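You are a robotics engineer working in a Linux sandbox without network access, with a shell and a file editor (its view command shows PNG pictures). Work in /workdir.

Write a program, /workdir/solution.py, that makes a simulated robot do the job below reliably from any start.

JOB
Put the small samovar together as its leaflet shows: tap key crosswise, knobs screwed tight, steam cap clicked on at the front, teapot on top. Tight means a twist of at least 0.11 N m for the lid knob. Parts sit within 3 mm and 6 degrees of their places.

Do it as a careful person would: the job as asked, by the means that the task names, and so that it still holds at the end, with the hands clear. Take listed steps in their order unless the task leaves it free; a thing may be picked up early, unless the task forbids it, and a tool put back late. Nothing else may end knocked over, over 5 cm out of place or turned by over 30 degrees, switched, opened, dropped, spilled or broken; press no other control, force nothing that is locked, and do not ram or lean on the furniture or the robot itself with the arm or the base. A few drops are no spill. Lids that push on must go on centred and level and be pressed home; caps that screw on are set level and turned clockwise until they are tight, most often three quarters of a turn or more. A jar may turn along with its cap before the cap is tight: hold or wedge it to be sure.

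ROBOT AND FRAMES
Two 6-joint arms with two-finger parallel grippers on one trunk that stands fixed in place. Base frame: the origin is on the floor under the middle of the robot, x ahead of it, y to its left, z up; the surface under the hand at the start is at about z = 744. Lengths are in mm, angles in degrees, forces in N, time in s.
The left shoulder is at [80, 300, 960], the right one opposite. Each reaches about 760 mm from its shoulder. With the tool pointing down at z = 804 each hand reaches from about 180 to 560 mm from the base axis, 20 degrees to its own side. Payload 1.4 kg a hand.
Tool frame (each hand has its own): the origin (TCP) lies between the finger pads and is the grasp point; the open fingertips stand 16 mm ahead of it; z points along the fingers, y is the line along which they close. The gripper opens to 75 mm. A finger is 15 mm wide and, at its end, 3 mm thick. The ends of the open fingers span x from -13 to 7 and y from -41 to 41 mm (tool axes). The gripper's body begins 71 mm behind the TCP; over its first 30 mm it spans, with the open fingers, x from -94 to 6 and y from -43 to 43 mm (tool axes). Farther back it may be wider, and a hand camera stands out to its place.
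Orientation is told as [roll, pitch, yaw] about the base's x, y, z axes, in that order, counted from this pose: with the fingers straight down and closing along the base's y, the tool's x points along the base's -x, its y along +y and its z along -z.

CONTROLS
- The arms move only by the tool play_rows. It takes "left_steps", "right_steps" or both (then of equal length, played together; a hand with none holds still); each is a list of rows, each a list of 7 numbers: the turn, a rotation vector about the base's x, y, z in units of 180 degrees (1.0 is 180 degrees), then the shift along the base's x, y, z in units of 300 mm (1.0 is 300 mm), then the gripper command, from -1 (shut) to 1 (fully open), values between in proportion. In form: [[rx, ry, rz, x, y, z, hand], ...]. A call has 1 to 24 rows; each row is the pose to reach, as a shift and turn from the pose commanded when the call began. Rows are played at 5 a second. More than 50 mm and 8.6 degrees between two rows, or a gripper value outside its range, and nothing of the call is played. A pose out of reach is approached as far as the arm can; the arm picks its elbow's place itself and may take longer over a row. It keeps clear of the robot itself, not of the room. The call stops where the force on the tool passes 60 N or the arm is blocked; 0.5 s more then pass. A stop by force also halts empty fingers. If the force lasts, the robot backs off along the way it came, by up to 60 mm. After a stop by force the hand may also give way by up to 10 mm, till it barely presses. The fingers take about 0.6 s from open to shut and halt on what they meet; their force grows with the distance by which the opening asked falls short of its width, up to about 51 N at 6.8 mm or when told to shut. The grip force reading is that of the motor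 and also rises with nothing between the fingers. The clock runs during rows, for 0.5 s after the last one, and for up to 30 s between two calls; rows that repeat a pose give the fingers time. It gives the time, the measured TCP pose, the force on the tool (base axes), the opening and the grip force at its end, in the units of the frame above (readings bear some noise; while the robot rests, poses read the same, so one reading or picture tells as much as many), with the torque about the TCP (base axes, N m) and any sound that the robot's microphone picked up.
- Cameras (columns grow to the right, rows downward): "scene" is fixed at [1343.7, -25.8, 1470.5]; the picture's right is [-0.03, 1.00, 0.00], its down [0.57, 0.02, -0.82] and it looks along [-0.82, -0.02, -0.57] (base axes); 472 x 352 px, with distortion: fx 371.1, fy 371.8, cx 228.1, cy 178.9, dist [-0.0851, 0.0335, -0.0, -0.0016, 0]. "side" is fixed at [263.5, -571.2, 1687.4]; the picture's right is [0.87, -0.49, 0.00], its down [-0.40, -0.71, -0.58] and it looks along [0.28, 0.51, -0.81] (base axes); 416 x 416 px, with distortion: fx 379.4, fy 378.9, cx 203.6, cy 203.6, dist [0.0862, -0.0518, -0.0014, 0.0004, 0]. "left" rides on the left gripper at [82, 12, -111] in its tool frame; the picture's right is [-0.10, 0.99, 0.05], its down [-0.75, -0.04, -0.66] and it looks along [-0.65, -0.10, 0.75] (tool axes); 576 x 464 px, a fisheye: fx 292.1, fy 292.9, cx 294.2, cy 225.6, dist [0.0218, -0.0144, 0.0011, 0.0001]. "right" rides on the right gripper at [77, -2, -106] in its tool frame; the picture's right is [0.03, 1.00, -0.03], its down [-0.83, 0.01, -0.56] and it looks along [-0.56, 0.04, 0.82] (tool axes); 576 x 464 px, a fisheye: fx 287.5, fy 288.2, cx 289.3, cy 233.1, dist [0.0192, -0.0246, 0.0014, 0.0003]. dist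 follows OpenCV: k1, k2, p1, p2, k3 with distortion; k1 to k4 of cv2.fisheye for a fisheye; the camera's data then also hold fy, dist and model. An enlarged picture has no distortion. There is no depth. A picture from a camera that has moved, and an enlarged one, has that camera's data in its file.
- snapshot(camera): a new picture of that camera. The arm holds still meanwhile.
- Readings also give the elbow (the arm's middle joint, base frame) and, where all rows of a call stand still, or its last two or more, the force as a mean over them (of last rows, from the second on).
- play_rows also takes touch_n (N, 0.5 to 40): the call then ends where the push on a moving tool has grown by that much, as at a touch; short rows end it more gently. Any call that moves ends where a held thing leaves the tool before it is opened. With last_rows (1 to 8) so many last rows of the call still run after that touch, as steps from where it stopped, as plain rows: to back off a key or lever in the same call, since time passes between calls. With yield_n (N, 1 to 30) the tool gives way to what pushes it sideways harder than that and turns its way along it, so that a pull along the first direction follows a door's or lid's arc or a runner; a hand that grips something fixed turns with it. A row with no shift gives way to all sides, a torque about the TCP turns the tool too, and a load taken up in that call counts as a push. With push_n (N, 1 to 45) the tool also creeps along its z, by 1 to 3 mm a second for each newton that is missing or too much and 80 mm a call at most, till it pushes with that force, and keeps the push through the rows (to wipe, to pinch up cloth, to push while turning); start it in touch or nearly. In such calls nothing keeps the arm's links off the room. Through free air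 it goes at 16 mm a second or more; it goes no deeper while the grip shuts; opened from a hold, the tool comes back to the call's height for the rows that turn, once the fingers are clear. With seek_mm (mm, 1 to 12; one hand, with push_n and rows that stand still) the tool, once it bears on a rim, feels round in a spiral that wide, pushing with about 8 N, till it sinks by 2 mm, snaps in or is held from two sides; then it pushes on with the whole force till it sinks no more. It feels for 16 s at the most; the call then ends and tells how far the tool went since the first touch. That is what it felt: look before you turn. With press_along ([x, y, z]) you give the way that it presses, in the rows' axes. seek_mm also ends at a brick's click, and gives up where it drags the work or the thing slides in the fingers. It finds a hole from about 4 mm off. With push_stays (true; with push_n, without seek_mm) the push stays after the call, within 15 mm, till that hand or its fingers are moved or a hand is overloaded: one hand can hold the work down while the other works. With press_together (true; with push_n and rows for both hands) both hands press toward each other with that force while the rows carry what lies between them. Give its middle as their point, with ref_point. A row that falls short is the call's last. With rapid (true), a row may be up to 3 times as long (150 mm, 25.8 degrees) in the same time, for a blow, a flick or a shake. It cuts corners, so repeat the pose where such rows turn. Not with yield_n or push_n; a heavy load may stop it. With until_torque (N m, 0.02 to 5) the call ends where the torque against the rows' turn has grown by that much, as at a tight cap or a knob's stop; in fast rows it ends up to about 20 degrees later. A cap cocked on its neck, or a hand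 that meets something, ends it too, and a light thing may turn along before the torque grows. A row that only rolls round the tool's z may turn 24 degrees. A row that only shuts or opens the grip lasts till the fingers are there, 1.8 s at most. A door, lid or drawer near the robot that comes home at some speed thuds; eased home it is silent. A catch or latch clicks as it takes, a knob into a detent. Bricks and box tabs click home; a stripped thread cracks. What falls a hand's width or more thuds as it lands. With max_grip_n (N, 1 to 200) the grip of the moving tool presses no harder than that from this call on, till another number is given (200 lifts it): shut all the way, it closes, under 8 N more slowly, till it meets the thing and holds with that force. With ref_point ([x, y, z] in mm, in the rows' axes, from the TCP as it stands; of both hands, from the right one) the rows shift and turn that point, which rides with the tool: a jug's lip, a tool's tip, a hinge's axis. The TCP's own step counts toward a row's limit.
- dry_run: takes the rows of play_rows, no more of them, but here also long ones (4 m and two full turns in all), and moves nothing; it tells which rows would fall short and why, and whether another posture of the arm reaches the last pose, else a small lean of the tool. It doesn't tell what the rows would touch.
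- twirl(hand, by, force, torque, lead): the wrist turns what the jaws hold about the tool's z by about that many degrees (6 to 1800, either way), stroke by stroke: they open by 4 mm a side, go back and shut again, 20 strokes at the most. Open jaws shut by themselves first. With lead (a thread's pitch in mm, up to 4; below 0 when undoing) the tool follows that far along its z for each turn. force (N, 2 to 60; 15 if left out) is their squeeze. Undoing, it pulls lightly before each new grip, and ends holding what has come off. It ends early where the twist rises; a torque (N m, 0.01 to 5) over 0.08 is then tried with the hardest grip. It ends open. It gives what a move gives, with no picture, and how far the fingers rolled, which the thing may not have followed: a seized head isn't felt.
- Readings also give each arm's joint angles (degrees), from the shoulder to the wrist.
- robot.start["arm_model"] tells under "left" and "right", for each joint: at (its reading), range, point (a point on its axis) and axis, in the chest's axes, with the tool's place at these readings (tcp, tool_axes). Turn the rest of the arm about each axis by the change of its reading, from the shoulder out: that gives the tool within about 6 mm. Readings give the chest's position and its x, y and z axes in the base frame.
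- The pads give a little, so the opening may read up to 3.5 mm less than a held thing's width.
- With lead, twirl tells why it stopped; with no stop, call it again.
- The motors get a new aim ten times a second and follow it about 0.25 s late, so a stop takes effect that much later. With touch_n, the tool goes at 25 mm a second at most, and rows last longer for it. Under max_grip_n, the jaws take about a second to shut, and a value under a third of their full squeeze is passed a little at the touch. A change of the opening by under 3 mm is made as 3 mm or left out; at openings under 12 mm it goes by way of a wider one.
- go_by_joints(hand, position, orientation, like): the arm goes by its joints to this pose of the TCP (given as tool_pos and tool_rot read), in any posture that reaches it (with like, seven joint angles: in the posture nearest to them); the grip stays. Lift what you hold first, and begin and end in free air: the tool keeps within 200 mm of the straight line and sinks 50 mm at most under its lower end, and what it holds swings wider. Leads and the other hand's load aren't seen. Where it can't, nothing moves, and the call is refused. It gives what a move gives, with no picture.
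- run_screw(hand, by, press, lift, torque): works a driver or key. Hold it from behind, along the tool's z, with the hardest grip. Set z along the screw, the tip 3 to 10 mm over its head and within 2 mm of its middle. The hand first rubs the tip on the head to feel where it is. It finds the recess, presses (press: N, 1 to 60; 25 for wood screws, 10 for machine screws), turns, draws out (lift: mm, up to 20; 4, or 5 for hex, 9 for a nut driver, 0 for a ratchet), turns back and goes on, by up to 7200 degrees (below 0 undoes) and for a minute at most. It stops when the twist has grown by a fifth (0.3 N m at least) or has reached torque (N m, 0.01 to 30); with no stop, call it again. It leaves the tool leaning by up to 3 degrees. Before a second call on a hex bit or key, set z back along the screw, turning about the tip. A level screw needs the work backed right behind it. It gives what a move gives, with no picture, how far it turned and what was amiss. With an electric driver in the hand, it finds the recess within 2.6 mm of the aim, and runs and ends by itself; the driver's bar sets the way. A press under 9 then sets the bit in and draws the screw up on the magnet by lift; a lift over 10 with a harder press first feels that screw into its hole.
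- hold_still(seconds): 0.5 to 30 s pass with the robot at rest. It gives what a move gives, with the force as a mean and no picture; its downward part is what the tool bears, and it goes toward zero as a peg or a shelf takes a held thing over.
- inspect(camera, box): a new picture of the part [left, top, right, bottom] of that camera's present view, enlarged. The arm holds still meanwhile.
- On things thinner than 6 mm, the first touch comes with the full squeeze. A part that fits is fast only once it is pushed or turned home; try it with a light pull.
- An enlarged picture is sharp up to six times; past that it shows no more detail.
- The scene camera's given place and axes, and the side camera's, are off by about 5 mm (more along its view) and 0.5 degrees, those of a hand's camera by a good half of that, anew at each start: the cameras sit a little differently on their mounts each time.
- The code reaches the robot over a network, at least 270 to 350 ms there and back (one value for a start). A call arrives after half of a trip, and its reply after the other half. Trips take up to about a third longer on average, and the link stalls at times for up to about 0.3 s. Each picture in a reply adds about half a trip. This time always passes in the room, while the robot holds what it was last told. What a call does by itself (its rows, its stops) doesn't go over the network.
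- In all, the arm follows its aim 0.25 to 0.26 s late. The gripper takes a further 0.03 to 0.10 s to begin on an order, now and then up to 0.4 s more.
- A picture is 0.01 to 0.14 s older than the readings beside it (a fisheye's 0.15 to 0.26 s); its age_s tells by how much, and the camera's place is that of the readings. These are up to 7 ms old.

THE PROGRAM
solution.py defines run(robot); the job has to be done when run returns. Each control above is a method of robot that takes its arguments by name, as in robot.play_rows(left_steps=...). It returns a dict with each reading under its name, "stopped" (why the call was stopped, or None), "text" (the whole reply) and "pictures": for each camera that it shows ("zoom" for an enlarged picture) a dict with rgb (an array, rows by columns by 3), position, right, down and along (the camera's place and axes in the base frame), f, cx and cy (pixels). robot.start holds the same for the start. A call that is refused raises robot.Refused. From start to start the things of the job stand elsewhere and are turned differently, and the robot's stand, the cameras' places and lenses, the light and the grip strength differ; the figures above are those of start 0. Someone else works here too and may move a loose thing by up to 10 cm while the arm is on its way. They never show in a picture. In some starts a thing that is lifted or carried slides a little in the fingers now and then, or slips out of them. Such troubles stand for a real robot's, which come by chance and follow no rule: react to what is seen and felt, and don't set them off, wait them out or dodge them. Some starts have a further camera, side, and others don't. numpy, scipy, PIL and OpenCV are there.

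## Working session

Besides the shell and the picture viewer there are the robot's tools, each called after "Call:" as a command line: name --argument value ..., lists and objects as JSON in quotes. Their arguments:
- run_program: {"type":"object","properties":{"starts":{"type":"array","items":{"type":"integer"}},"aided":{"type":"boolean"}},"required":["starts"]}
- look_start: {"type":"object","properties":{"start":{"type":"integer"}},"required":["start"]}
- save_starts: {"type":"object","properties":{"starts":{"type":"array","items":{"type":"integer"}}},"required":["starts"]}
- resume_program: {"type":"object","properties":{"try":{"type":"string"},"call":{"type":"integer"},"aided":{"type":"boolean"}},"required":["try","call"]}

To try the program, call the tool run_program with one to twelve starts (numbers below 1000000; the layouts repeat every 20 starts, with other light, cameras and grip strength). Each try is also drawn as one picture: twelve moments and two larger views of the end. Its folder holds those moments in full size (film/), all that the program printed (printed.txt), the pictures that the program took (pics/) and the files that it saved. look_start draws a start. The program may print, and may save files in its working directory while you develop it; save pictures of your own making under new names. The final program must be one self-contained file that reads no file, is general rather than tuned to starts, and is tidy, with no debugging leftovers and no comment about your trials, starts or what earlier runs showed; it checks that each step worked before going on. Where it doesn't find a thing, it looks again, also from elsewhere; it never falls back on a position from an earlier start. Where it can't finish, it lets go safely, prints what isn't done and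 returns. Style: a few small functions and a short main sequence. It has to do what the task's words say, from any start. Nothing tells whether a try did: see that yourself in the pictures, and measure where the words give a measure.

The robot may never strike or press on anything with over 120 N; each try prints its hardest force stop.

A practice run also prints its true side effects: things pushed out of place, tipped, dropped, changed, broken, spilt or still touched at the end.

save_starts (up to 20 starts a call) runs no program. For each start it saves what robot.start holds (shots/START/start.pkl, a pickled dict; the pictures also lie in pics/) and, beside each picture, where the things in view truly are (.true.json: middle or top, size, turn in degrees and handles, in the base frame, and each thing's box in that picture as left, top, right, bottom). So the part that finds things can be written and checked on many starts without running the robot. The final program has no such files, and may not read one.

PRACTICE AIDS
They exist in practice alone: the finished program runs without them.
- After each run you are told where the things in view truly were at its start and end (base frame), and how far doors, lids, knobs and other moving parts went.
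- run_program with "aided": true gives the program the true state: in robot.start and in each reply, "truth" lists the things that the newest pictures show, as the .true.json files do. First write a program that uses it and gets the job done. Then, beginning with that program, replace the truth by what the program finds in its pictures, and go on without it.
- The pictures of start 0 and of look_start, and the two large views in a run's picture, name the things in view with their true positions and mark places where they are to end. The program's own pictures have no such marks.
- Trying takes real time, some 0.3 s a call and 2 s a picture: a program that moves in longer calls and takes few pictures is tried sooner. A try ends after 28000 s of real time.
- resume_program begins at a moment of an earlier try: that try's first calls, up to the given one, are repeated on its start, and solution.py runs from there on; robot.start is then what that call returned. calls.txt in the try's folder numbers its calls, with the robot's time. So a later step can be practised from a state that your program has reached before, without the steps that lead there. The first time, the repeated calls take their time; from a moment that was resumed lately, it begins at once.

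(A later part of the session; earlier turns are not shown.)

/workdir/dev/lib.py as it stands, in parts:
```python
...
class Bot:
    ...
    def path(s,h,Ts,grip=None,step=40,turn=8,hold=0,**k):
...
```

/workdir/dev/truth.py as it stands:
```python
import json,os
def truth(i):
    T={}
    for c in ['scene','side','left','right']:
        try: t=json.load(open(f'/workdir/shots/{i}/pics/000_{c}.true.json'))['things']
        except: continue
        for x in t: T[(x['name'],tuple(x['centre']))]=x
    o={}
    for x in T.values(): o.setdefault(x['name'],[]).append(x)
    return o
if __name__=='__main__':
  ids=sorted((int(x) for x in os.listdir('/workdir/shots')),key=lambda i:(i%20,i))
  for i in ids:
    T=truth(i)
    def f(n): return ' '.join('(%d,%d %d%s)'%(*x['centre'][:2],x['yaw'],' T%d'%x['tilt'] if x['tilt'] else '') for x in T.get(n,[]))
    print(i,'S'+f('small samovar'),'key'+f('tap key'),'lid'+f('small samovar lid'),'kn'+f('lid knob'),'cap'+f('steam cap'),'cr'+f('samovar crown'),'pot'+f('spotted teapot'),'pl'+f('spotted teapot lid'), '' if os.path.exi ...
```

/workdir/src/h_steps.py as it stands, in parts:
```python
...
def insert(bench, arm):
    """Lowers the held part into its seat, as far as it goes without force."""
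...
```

View /workdir/start0/pics/000_scene.png

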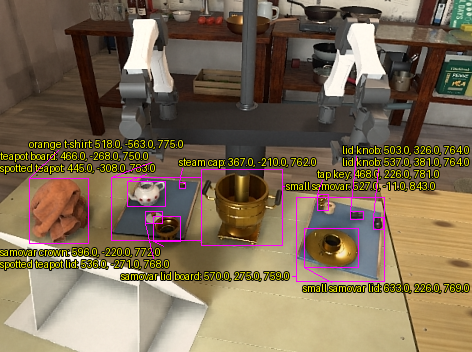

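```bash
cd /workdir && ls runs runs/021_start14 runs/022*; cat dev/proxy.py; tail -70 runs/022_start3/trace.txt | cut -c1-200; python dev/truth.py | awk 'NR%3==1' | cut -c1-220
```

```text
runs:
003_start5
004_start5
005_start0
006_start0
007_start1
007_start13
007_start7
010_start0
010_start1
010_start12
010_start14
010_start17
010_start18
010_start2
010_start3
010_start4
010_start6
010_start8
010_start9
011_start7
012_start7
013_start14
013_start7
014_start14
015_start14
016_start14
017_start14
018_start14
018_start3
018_start8
019_start3
020_start14
020_start3
020_start8
021_start14
021_start3
021_start8
022_start3

runs/021_start14:
calls.txt
cp_017.pkl
cp_049.pkl
cp_052.pkl
cp_089.pkl
cp_092.pkl
cp_133.pkl
cp_151.pkl
cp_185.pkl
cp_228.pkl
cp_252.pkl
film
film.png
fits
log.pks
pics
printed.txt
solution.py
trace.txt

runs/022_start3:
calls.txt
film
film.png
fits
log.pks
pics
printed.txt
solution.py
trace.txt
import pickle, cv2, numpy as np
class Proxy:
    """Logs every call; pictures are kept as JPEG."""
    def __init__(s,robot): s.r=robot; s.start=robot.start; s.Refused=robot.Refused; s.st=robot.start; s.tag=''; s.f=open('log.pks','wb'); s.n=0; s.truth=robot.start.get('truth'); s.extra=None
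    def __getattr__(s,name):
        def call(**k):
            r=getattr(s.r,name)(**k); s.n+=1
            if 'left_tool_pos' in r: s.st=r
            if r.get('truth'): s.truth=r['truth']
            e=dict(call=name,args=k,n=s.n,name=s.tag,cam=k.get('camera'),text=r.get('text'),truth=r.get('truth'),st={a:b for a,b in s.st.items() if a not in('pictures','arm_model','truth')})
            for d in (r.get('pictures') or {}).values():
                e['pic']={**d,'rgb':cv2.imencode('.jpg',d['rgb'],[1,96,cv2.IMWRITE_JPEG_SAMPLING_FACTOR,cv2.IMWRITE_JPEG_SAMPLING_FACTOR_444])[1]}
            s.note(e); return r
        return call
    def note(s,e): pickle.dump(e,s.f); s.f.flush()
def read_log(path):
    out=[]
    with open(path,'rb') as f:
        while 1:
            try: e=pickle.load(f)
            except (EOFError,pickle.UnpicklingError): return out
            if 'pic' in e: e['pic']['rgb']=cv2.imdecode(e['pic']['rgb'],1)
            out.append(e)
189  see l lid knob 1 0.69/559 off [-7.4 -5.5 1.3] slack [-0.1 -0.7 -2.2 -1.8] err[-2.6 -1.3 4.1] yaw0 tilt0/0
190  settle l x1 left [0.4 -0.4 1.0 -0.0 -0.2 -0.0] sag [-0.6 -0.4 0.4] 
191  play l 1 [0.0 0.0 0.0 0.0 0.0 0.0] {'max_grip_n': 200.0} g0 -> open 22.0 F [-2.9 0.7 0.0] Mz -0.01
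193  push [-0.7 -1.0 -1.8 -0.1] F [-1.1 1.3 8.6] Mz 0.04 493 159 916 y-3 t0 | 492 106 899 y-91 t0 | 460 107 837 y-90 t0
194  push [-0.8 -0.6 -2.1 -0.0] F [-0.6 0.6 8.9] Mz 0.01 493 159 916 y-33 t0 | 492 106 899 y-91 t0 | 460 107 837 y-90 t0
195  push [-1.8 0.1 -1.9 0.2] F [-1.4 1.1 7.3] Mz -0.06 492 159 916 y-63 t0 | 492 106 899 y-90 t0 | 460 107 837 y-90 t0
196  play l 7 [20.4 -4.5 32.2 -2.2 -7.1 0.3]  g0 -> open 22.0 F [0.5 0.5 0.7] Mz -0.02
197  play l 1 [0.0 0.0 0.0 0.0 0.0 0.0]  g37 -> open 36.8 F [2.2 -0.3 0.4] Mz 0.00
198  play l 14 [-4.0 -8.2 -2.0 2.5 2.8 90.0]  g37 -> open 36.8 F [4.3 0.1 0.8] Mz -0.08
199  see l lid knob 1 0.66/560 off [-6.7 -5.0 1.7] slack [-0.1 -0.7 -2.2 -1.8] err[-2.6 -1.3 4.1] yaw0 tilt0/0
200  settle l x1 left [-0.1 0.3 1.1 0.1 -0.0 -0.1] sag [-0.6 -0.4 0.4] 
201  play l 1 [0.0 0.0 0.0 0.0 0.0 0.0] {'max_grip_n': 200.0} g0 -> open 22.0 F [0.2 0.3 0.3] Mz 0.01
203  push [-1.3 -0.6 -1.8 0.2] F [-2.5 1.2 8.7] Mz 0.02 492 159 915 y-92 t0 | 492 106 899 y-91 t0 | 460 107 837 y-90 t0
204  push [-1.3 0.6 -1.6 0.5] F [-0.7 1.6 9.9] Mz 0.03 492 159 915 y-121 t0 | 492 106 899 y-91 t0 | 460 107 837 y-90 t0
205  push [-0.4 1.4 -1.8 0.1] F [0.7 1.3 9.3] Mz -0.03 492 158 915 y-152 t0 | 492 105 899 y-90 t0 | 460 107 837 y-90 t0
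206  play l 7 [22.5 -3.4 32.4 -2.0 -7.1 0.1]  g0 -> open 22.0 F [-1.0 0.6 0.6] Mz 0.04
207  play l 1 [0.0 0.0 0.0 0.0 0.0 0.0]  g37 -> open 36.8 F [-1.6 -0.6 -0.2] Mz -0.01
208  play l 14 [-5.4 -7.4 0.1 2.4 2.6 90.1]  g37 -> open 36.8 F [-2.4 1.7 -0.8] Mz -0.02
209  see l lid knob 1 0.70/560 off [-7.0 -5.2 1.9] slack [-0.1 -0.7 -2.2 -1.8] err[-2.6 -0.3 5.1] yaw0 tilt0/0
210  settle l x1 left [0.5 -0.2 0.6 0.1 -0.0 -0.1] sag [-0.6 -0.4 0.4] 
211  play l 1 [0.0 0.0 0.0 0.0 0.0 0.0] {'max_grip_n': 200.0} g0 -> open 22.0 F [-2.6 1.2 -0.9] Mz -0.02
213  push [-0.7 -1.5 -1.8 -0.1] F [-0.6 -0.1 9.8] Mz 0.04 492 158 915 y178 t0 | 492 105 899 y-90 t0 | 460 107 837 y-90 t0
214  push [-1.1 -0.9 -2.2 0.0] F [-5.2 3.5 7.4] Mz -0.05 492 158 915 y148 t0 | 492 105 899 y-90 t0 | 460 107 837 y-90 t0
215  push [-1.6 0.4 -2.2 -0.2] F [-0.4 1.8 8.6] Mz -0.02 491 159 915 y118 t0 | 492 106 899 y-88 t0 | 460 107 837 y-90 t0
216  play l 7 [20.9 -4.4 32.0 -2.0 -7.0 -0.1]  g0 -> open 22.0 F [-1.6 1.3 -0.1] Mz -0.04
217  play l 1 [0.0 0.0 0.0 0.0 0.0 0.0]  g37 -> open 36.8 F [-0.8 0.6 -0.7] Mz 0.00
218  play l 14 [-4.4 -8.4 0.2 2.5 2.8 90.1]  g37 -> open 36.8 F [-3.0 3.0 -1.5] Mz -0.12
219  see l lid knob 1 0.68/559 off [-6.0 -5.5 2.1] slack [-0.1 -0.7 -2.2 -1.8] err[-1.6 -1.3 5.1] yaw0 tilt0/0
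220  settle l x1 left [-0.2 0.3 0.3 -0.1 -0.1 -0.1] sag [-0.6 -0.4 0.4] 
221  play l 1 [0.0 0.0 0.0 0.0 0.0 0.0] {'max_grip_n': 200.0} g0 -> open 22.0 F [0.3 -0.5 -0.2] Mz -0.01
223  push [-1.0 -0.8 -1.6 0.2] F [-1.3 -0.2 9.4] Mz 0.07 491 158 915 y88 t0 | 492 105 899 y-89 t0 | 460 107 837 y-90 t0
224  push [-0.7 -0.3 -1.8 0.2] F [0.6 -0.2 9.0] Mz 0.08 491 158 915 y58 t0 | 492 105 899 y-89 t0 | 460 107 837 y-90 t0
225  push [-2.8 0.5 -1.9 0.2] F [0.1 0.6 10.1] Mz 0.02 489 159 915 y28 t0 | 491 106 899 y-87 t0 | 459 107 837 y-90 t0
226  play l 7 [20.7 -4.2 32.3 -2.0 -7.1 0.2]  g0 -> open 22.0 F [1.4 0.3 1.5] Mz -0.02
227  play l 1 [0.0 0.0 0.0 0.0 0.0 0.0]  g37 -> open 36.8 F [5.3 -1.6 1.1] Mz 0.01
228  play l 14 [-3.0 -9.6 0.2 2.5 2.7 90.2]  g37 -> open 36.8 F [-5.1 2.8 -2.3] Mz -0.09
229  see l lid knob 1 0.66/560 off [-3.3 -5.6 2.5] slack [-0.1 -0.7 -2.2 -1.8] err[1.4 -1.3 5.1] yaw0 tilt0/0
230  settle l x1 left [0.4 0.7 0.1 0.0 -0.3 0.2] sag [-0.6 -0.4 0.4] 
231  play l 1 [0.0 0.0 0.0 0.0 0.0 0.0] {'max_grip_n': 200.0} g0 -> open 22.0 F [0.6 -0.2 0.2] Mz -0.06
233  push [-1.1 -1.0 -1.5 0.1] F [2.4 -0.3 9.5] Mz 0.05 488 159 915 y-2 t0 | 491 106 899 y-87 t0 | 459 107 837 y-90 t0
234  push [-0.9 -0.5 -1.8 0.1] F [-0.4 0.1 8.9] Mz 0.03 488 159 915 y-32 t0 | 491 106 899 y-87 t0 | 459 107 837 y-90 t0
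235  push [-0.5 -0.2 -1.9 0.2] F [-1.4 1.6 8.6] Mz 0.05 488 158 914 y-62 t0 | 492 106 899 y-86 t0 | 459 107 837 y-90 t0
236  play l 7 [22.5 -5.0 32.0 -2.2 -7.3 0.3]  g0 -> open 22.0 F [-8.1 1.4 0.0] Mz 0.02
237  play l 1 [0.0 0.0 0.0 0.0 0.0 0.0]  g37 -> open 36.8 F [-1.9 0.4 -0.3] Mz 0.01
238  play l 14 [-3.9 -5.9 -0.0 2.6 2.5 90.2]  g37 -> open 36.8 F [-7.5 4.0 -2.8] Mz -0.07
239  see l lid knob 1 0.69/558 off [-3.0 -5.0 2.8] slack [-0.1 -0.7 -2.2 -1.8] err[1.4 -0.3 5.1] yaw0 tilt0/0
241  settle l x2 left [0.7 0.3 0.1 -0.0 -0.1 0.1] sag [-0.6 -0.7 1.2] 
242  play l 1 [0.0 0.0 0.0 0.0 0.0 0.0] {'max_grip_n': 200.0} g0 -> open 22.0 F [-1.1 1.0 -0.3] Mz -0.02
244  push [-1.4 -1.4 -1.8 0.2] F [-0.2 1.0 8.3] Mz 0.03 487 158 914 y-91 t0 | 491 105 899 y-86 t0 | 459 107 837 y-90 t0
245  push [-1.9 -0.6 -2.0 0.0] F [-0.7 0.8 8.9] Mz 0.02 486 158 914 y-122 t0 | 491 106 899 y-85 t0 | 459 107 837 y-90 t0
246  push [-1.9 -0.3 -2.1 0.1] F [1.4 1.2 9.4] Mz 0.01 486 158 914 y-152 t0 | 491 105 899 y-85 t0 | 459 107 837 y-90 t0
247  play l 7 [21.3 -5.2 31.8 -2.0 -7.1 0.2]  g0 -> open 22.0 F [8.6 -1.1 2.8] Mz 0.05
248  play l 1 [0.0 0.0 0.0 0.0 0.0 0.0]  g37 -> open 36.8 F [0.8 -0.3 0.7] Mz -0.01
249  play l 14 [-2.5 -8.8 -1.0 2.4 2.6 90.2]  g37 -> open 36.8 F [-5.4 3.4 -0.7] Mz -0.04
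250  see l lid knob 1 0.67/560 off [-1.4 -4.7 2.9] slack [-0.1 -0.7 -2.2 -1.8] err[3.4 -0.3 6.1] yaw0 tilt0/0
251  settle l x1 left [0.1 0.1 -0.4 0.1 -0.0 -0.2] sag [-0.6 -0.7 1.2] 
252  play l 1 [0.0 0.0 0.0 0.0 0.0 0.0] {'max_grip_n': 200.0} g0 -> open 22.0 F [-1.0 0.1 -0.1] Mz 0.02
254  push [-1.7 -0.9 -1.7 0.1] F [0.2 0.2 9.3] Mz 0.06 486 158 914 y179 t0 | 491 106 899 y-85 t0 | 459 107 837 y-90 t0
255  push [0.4 -0.3 -2.0 1.5] F [-1.1 0.8 9.0] Mz 0.28 488 158 914 y150 t0 | 490 105 899 y-88 t0 | 458 106 837 y-91 t0
256     still 0.23
257  push [4.2 -2.1 -2.0 1.7] F [2.4 -1.0 6.9] Mz 0.29 492 156 914 y141 t0 | 485 103 899 y-98 t0 | 454 106 837 y-95 t0
258     still 0.31
259  push [4.9 -6.7 -2.2 0.9] F [-1.4 0.3 7.6] Mz 0.25 492 149 914 y130 t0 | 476 98 899 y-108 t0 | 446 107 837 y-105 t0
260     still 0.22
261  push [4.3 -9.9 -2.2 0.3] F [1.0 -2.0 7.2] Mz 0.22 491 144 914 y119 t0 | 465 97 899 y-119 t0 | 437 110 837 y-115 t0
262     still 0.22
263  play l 8 [27.3 -14.8 31.6 -3.9 -8.1 0.5]  g0 -> open 22.0 F [4.7 -1.0 0.3] Mz 0.04
264  play l 1 [0.0 0.0 0.0 0.0 0.0 0.0]  g37 -> open 36.8 F [-0.9 -0.1 0.1] Mz 0.02
265  play l 14 [3.3 9.1 -0.1 2.4 2.4 90.0]  g37 -> open 37.1 F [-5.6 0.3 -1.9] Mz -0.10
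266  see l lid knob 1 0.08/559 off [-1.4 -4.7 2.9] slack [-0.1 -0.7 -2.2 -1.8] err[-3.6 13.7 6.1] yaw0 tilt0/0
0 S(527,-11 -101) key(468,226 -64) lid(633,226 46) kn(537,381 166 T90) (503,326 84 T90) cap(367,-210 10) cr(596,-220 166) pot(445,-308 128) pl(536,-271 12) 
1 S(479,29 84) key(393,162 33 T121) lid(517,345 98) kn(295,301 115 T90) (315,277 37 T90) cap(443,-164 -134) cr(589,-146 -173) pot(533,-260 -140) pl(429,-231 178) 
2 S(538,-183 -94) key(432,33 -173) lid(601,60 92) kn(431,145 -124) (403,108 156) cap(433,-336 -106) cr(558,-480 6) pot(431,-441 -127) pl(508,-549 -64) 
3 S(460,107 -90) key(342,247 42) lid(443,376 47) kn(254,389 -162 T90) (323,341 -162) cap(387,-127 -36) cr(597,-61 -136) pot(470,-164 -134) pl(567,-158 -170) 
4 S(412,-231 -101) key(315,17 -110) lid(461,8 -74) kn(341,126 -49 T90) (308,65 78 T90) cap(193,-379 -151) cr(395,-425 -163) pot(237,-468 -39) pl(337,-542 -96) 
5 S(511,-179 -110) key(424,63 172) lid(613,40 92) kn(450,208 65) (435,174 28) cap(371,-385 -57) cr(545,-407 28) pot(452,-474 -153) pl(602,-491 -68) 
6 S(374,-15 -76) key(267,134 -122) lid(431,219 -124) kn(279,307 -146) (289,241 -81 T90) cap(310,-227 56) cr(484,-321 33) pot(383,-265 28) pl(260,-286 178) 
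7 S(367,-39 -79) key(324,175 24) lid(478,247 -15) kn(329,312 -44 T90) (308,262 151) cap(317,-190 83) cr(479,-227 -111) pot(355,-268 -103) pl(498,-299 -90) 
8 S(459,-144 -79) key(332,97 34) lid(500,194 166) kn(364,253 129) (358,165 8 T90) cap(328,-279 -76) cr(500,-348 -93) pot(376,-357 16) pl(497,-424 83) 
9 S(391,-86 90) key(325,96 100) lid(503,169 69) kn(348,232 -57 T90) (334,192 -90) cap(221,-250 23) cr(404,-325 -111) pot(276,-352 -111) pl(396,-402 -123) 
10 S(492,29 -108) key(383,254 68) lid(579,259 62) kn(362,374 30 T90) (366,298 6 T90) cap(314,-214 -171) cr(498,-242 140) pot(408,-214 96) pl(361,-340 100) 
11 S(499,-144 -106) key(377,41 44) lid(544,117 -157) kn(370,199 131) (386,136 93) cap(355,-326 34) cr(494,-345 -59) pot(410,-407 -92) pl(539,-448 148) 
12 S(466,-224 -90) key(402,-57 59) lid(615,-53 -166) kn(428,78 80 T90) (454,11 -121) cap(387,-374 58) cr(558,-496 74) pot(419,-495 -122) pl(487,-427 154) 
13 S(402,95 -97) key(300,275 84) lid(496,378 166) kn(288,442 -171 T90) (294,359 -154 T90) cap(343,-96 175) cr(496,-115 99) pot(427,-165 143) pl(525,-187 -113) 
14 S(388,-85 -98) key(297,127 140) lid(453,208 -144) kn(287,247 -36) (295,173 -72) cap(279,-309 153) cr(494,-296 6) pot(377,-339 174) pl(490,-439 -6) 
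15 S(435,30 -85) key(275,298 -109) lid(456,344 109) kn(274,416 -151) (283,361 -25) cap(303,-167 26) cr(498,-205 -52) pot(387,-202 -25) pl(304,-236 170) 
16 S(432,-53 -128) key(467,172 -166) lid(594,187 47) kn(468,291 176) (450,227 172) cap(326,-252 -21) cr(507,-262 -54) pot(367,-323 53) pl(288,-355 72) 
17 S(418,-42 -63) key(301,107 135) lid(431,268 40) kn(259,257 78) (282,183 63) cap(310,-226 -171) cr(495,-245 -82) pot(362,-300 48) pl(279,-314 65) 
18 S(393,-68 -113) key(275,116 -54) lid(454,223 -164) kn(253,252 174) (273,183 134) cap(268,-228 54) cr(418,-240 73) pot(327,-355 147) pl(447,-334 -23) 
19 S(531,-157 -77) key(373,69 83) lid(603,79 56) kn(426,223 72 T90) (434,147 -50) cap(402,-281 -100) cr(585,-377 77) pot(463,-389 139) pl(573,-453 -179) 
```

```bash
cd /workdir && cat start0/pics/000_left.json | head -30; python - <<'E'
import sys; sys.path.insert(0,'dev')
from truth import truth
import numpy as np, collections
names=collections.Counter()
for i in range(60):
    T=truth(i)
    b=T['samovar lid board'][0]; k=T['tap key'][0]
    a=np.radians(b['yaw']); d=np.array(k['centre'][:2])-b['centre'][:2]
    if i<20: print(i,b['yaw'],np.round([np.cos(a)*d[0]+np.sin(a)*d[1],-np.sin(a)*d[0]+np.cos(a)*d[1]]),[(n,v[0]['centre'],v[0].get('size')) for n,v in T.items() if not any(w in n for w in('samovar','teapot','knob','tap key','steam'))])
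E
grep -h -o "\(sound\|heard\|click\|thud\).*" runs/*/trace.txt | sort | uniq -c | head
```

```text
{"position": [315.4, 312.8, 994.2], "right": [0.1076, 0.9928, -0.0544], "down": [0.7487, -0.0449, 0.6614], "along": [0.6541, -0.1118, -0.7481], "f": 292.1, "cx": 294.2, "cy": 225.6, "fy": 292.9, "dist": [0.0218, -0.0144, 0.0011, 0.0001], "model": "fisheye", "age_s": 0.193}0 -109.0 [ 80. -80.] [('orange t-shirt', [518.0, -563.0, 775.0], None)]
1 -69.0 [111. -56.] [('orange t-shirt', [674.0, -487.0, 771.0], None)]
2 -99.0 [ 56. -84.] []
3 -81.0 [ 92. -68.] [('orange t-shirt', [613.0, -417.0, 769.0], None)]
4 -106.0 [ 56. -85.] []
5 -116.0 [ 83. -79.] []
6 -94.0 [118. -80.] [('orange t-shirt', [465.0, -557.0, 771.0], None)]
7 -89.0 [ 82. -70.] [('orange t-shirt', [453.0, -548.0, 775.0], None)]
8 -94.0 [  88. -101.] []
9 -103.0 [ 86. -82.] []
10 -90.0 [ 33. -95.] [('orange t-shirt', [506.0, -504.0, 770.0], None)]
11 -103.0 [ 79. -69.] []Traceback (most recent call last):
  File "<stdin>", line 7, in <module>
KeyError: 'samovar lid board'
```

```bash
cd /workdir && grep -h "board" runs/01[038]*/trace.txt runs/021*/trace.txt | head -30; python - <<'E'
import sys; sys.path.insert(0,'dev')
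from truth import truth
for i in (0,2,6,10):
    T=truth(i); print(T['samovar lid board'][0], T['tap key'][0])
E
cat dev/t_survey.py dev/t_plan.py; sed -n 1,112p dev/lib.py | head -60
```

```text
 12  lid board 
 14  teapot board err[-5.1 -5.9 -1.6] yaw-1 tilt0/0
 12  lid board 
 14  teapot board 
 12  lid board 
 14  teapot board err[-5.1 -5.9 -1.7] yaw-1 tilt0/0
 12  lid board 
 14  teapot board 
 12  lid board 
 14  teapot board 
 12  lid board 
 14  teapot board err[-8.1 -7.3 2.3] yaw2 tilt0/0
 12  lid board 
 14  teapot board 
 12  lid board 
 14  teapot board 
{'name': 'samovar lid board', 'centre': [570.0, 275.0, 759.0], 'size': [210.0, 270.0, 30.0], 'yaw': -109.0, 'tilt': 0, 'foot_top_z': [744.0, 774.0], 'box': [529, 194, 610, 320]} {'name': 'tap key', 'centre': [468.0, 226.0, 781.0], 'size': [32.0, 19.0, 58.0], 'yaw': -64.0, 'tilt': 0, 'foot_top_z': [753.0, 810.0], 'box': [579, 232, 602, 259]}
{'name': 'samovar lid board', 'centre': [524.0, 75.0, 752.0], 'size': [210.0, 270.0, 30.0], 'yaw': -99.0, 'tilt': 0, 'foot_top_z': [737.0, 767.0], 'box': [394, 131, 519, 262]} {'name': 'tap key', 'centre': [432.0, 33.0, 776.0], 'size': [32.0, 19.0, 58.0], 'yaw': -173.0, 'tilt': 0, 'foot_top_z': [747.0, 805.0], 'box': [449, 172, 467, 194]}
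{'name': 'samovar lid board', 'centre': [355.0, 246.0, 754.0], 'size': [210.0, 270.0, 30.0], 'yaw': -94.0, 'tilt': 0, 'foot_top_z': [739.0, 769.0], 'box': [540, 58, 601, 165]} {'name': 'tap key', 'centre': [267.0, 134.0, 768.0], 'size': [32.0, 19.0, 58.0], 'yaw': -122.0, 'tilt': 0, 'foot_top_z': [739.0, 797.0], 'box': [569, 85, 590, 110]}
{'name': 'samovar lid board', 'centre': [478.0, 287.0, 753.0], 'size': [210.0, 270.0, 30.0], 'yaw': -90.0, 'tilt': 0, 'foot_top_z': [738.0, 768.0], 'box': [545, 198, 598, 322]} {'name': 'tap key', 'centre': [383.0, 254.0, 776.0], 'size': [32.0, 19.0, 58.0], 'yaw': 68.0, 'tilt': 0, 'foot_top_z': [747.0, 805.0]}


from proxy import Proxy
def run(robot):
    robot=Proxy(robot); tr={t['name']:t for t in robot.truth}
    arms=[Arm(robot,h) for h in HANDS]
    for a in arms:
        robot.tag='fingers'; a.look(apply(a.pose,[0,0,0]),55)
        A=a.pose; up=aimed(heading(A[:3,3]-a.base),25,[*A[:2,3],1060])
        park=aimed(65*a.side,25,[230,300*a.side+a.side*330,1060])
        path=glide([A,up,aimed(30*a.side,25,[370,480*a.side,1060]),park],a.base); print(posture(a.base,path)[0].min().round(),a.follow(path,45),gap(a.pose,park).round(1))
    for c in ('scene','side'):
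        robot.tag='all'; lens=Lens(robot.snapshot(camera=c)['pictures'][c]); tr.update({t['name']:t for t in robot.truth})
        for n,r in (('small samovar',140),('samovar lid board',200),('teapot board',200)):
            robot.tag=n
            if n in tr: enlarge(robot,c,lens,apply(inv(lens.pose),tr[n]['centre']),r)
import os; os.environ['OPENBLAS_NUM_THREADS']='1'
import sys; sys.path.insert(0,'/workdir/dev'); sys.path.insert(0,'/workdir')
import solution as S, numpy as np, time, glob, pickle
from truth import truth
from t_find import Fake, TN
S.Arm.find_fingers=lambda s:None
def bench_from_truth(i,seed=0):
    b=S.Bench(Fake(i)); rng=np.random.default_rng(seed+i); T={}
    for j in range(i%20,60,20):
        for k,v in truth(j).items():
            if len(v)>len(T.get(k,[])): T[k]=v
    T.update({k:v for k,v in truth(i).items() if len(v)>=len(T[k])})
    b.level=T['small samovar'][0]['foot_top_z'][0]
    for th in [b.body,*b.boards,*b.parts]:
        if TN.get(th.name,th.name) not in T: continue
        L=T[TN.get(th.name,th.name)]; t=L[-1 if th is b.knobs[1] else 0]; c=np.array(t['centre'],float)
        if t['tilt']<5:
            R=S.rot(t['yaw']*S.UP); p=c-R@(th.shape.centre*[1,1,0]); p[2]=b.level+(t['foot_top_z'][0]-b.level>5)*9
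        else:
            R=S.rot(rng.uniform(0,360)*S.UP)@S.rot([t['tilt'],0,0]); p=c-R@th.shape.centre
            p[2]+=b.floor(c)-(th.shape.corners@R[2]+p[2]).min()
        th.pose=S.pose(R,p)
    return b
if __name__=='__main__':
  for i in range(int(sys.argv[1]),20,2):
    b=bench_from_truth(i); t0=time.time(); o=''
    for th in b.parts:
        if th.pose is None: continue
        o+=th.name[-5:].strip()+':'
        for k in range(3):
            try: m=S.plan(b,th)
            except S.Trouble as e: o+='FAIL'; break
            o+=f"{m.arm.hand[0]}{m.lean:.0f}/{m.cost:.0f}"+('>' if m.stopover is not None else '')
            if m.stopover is None: break
            th.pose=m.stopover
        o+=' '; th.pose=th.goal; th.seated=True
    print(i,o,'%.0fs'%(time.time()-t0),flush=True)
import numpy as np, cv2, pickle, time
from scipy.spatial.transform import Rotation as Ro
R0=np.diag([-1.,1,-1])
def rot(v): return Ro.from_rotvec(np.radians(v)).as_matrix()
def rvec(R): return np.degrees(Ro.from_matrix(R).as_rotvec())
def tool_R(rpy): return Ro.from_euler('xyz',rpy,degrees=True).as_matrix()@R0
def orient(az,tilt): return rot([0,0,az])@rot([0,-tilt,0])@R0
def pose(R,p):
    T=np.eye(4);T[:3,:3]=R;T[:3,3]=p;return T
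def inv(T): return pose(T[:3,:3].T,-T[:3,:3].T@T[:3,3])
def app(T,P): return np.asarray(P,float)@T[:3,:3].T+T[:3,3]
class Cam:
    def __init__(s,d):
        s.d=d; s.rgb=d.get('rgb')
        R=np.array([d['right'],d['down'],d['along']],float).T
        u,_,v=np.linalg.svd(R); s.T=pose(u@v,d['position'])
        s.f=np.array([d['f'],d.get('fy',d['f'])]); s.c=np.array([d['cx'],d['cy']])
        s.model=d.get('model'); s.k=np.array(d.get('dist',[0]*5),float)
    def pix(s,Q):
        Q=np.asarray(Q,float)
        x,y,z=Q[...,0],Q[...,1],Q[...,2]
        if s.model=='fisheye':
            r=np.hypot(x,y)+1e-9; t=np.arctan2(r,z); t2=t*t; k=s.k
            g=t*(1+t2*(k[0]+t2*(k[1]+t2*(k[2]+t2*k[3]))))/r
            u,v=x*g,y*g
        else:
            z=np.maximum(z,1e-3);u,v=x/z,y/z
            if s.model=='radial':
                k=s.k; r2=u*u+v*v; g=1+r2*(k[0]+r2*(k[1]+r2*k[4]))
                u,v=u*g+2*k[2]*u*v+k[3]*(r2+2*u*u),v*g+k[2]*(r2+2*v*v)+2*k[3]*u*v
        return np.stack([u,v],-1)*s.f+s.c
    def project(s,P,T=None): return s.pix(app(inv(s.T if T is None else T),P))
    def rays(s,uv):
        q=((np.asarray(uv,float)-s.c)/s.f).reshape(-1,2)
        if s.model=='fisheye':
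            r=np.hypot(*q.T)+1e-9;t=r.copy();k=s.k
            for _ in range(10): t2=t*t; t=r/(1+t2*(k[0]+t2*(k[1]+t2*(k[2]+t2*k[3]))))
            d=np.c_[q*(np.sin(t)/r)[:,None],np.cos(t)]
        else:
            if s.model=='radial': q=cv2.undistortPoints(q[:,None],np.eye(3),s.k)[:,0]
            d=np.c_[q,np.ones(len(q))]; d/=np.linalg.norm(d,axis=1)[:,None]
        return d
    def on_plane(s,uv,z):
        d=s.rays(uv)@s.T[:3,:3].T; return s.T[:3,3]+d*((z-s.T[2,3])/d[:,2])[:,None]
def ik(hand,T):
    sg=1 if hand=='left' else -1
    x,z,p=T[:3,0],T[:3,2],T[:3,3]
    w=p-44*x-166.3*z-[60,300*sg,960]
    a=np.arctan2(w[1],w[0]); e=np.array([np.cos(a),np.sin(a),0]); n=np.array([-e[1],e[0],0])
    side=np.arcsin(np.clip(z@n,-1,1)); pit=np.arctan2(-z[2],z@e)
    u=e*np.cos(pit)-np.array([0,0,np.sin(pit)])
    w5=w-74*u; r,h=w5@e-20,w5[2]; D=np.hypot(r,h)
    c=(D*D-264**2-252.2**2)/(2*264*252.2)
    if abs(c)>1: return None
    el=np.arccos(c); up=np.arctan2(h,r)+np.arctan2(252.2*np.sin(el),264+252.2*np.cos(el))
    a6=np.cross(u,n)*-1
    roll=np.arctan2(np.cross(a6,x)@z,a6@x)
    q2=90-np.degrees(up); q4=np.degrees(el)+13.76; q5=np.degrees(pit)+90-q2-q4
    return np.array([-sg*np.degrees(a),q2,q4,q5,90+sg*np.degrees(side),-sg*np.degrees(roll)])
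def margin(hand,T):
```

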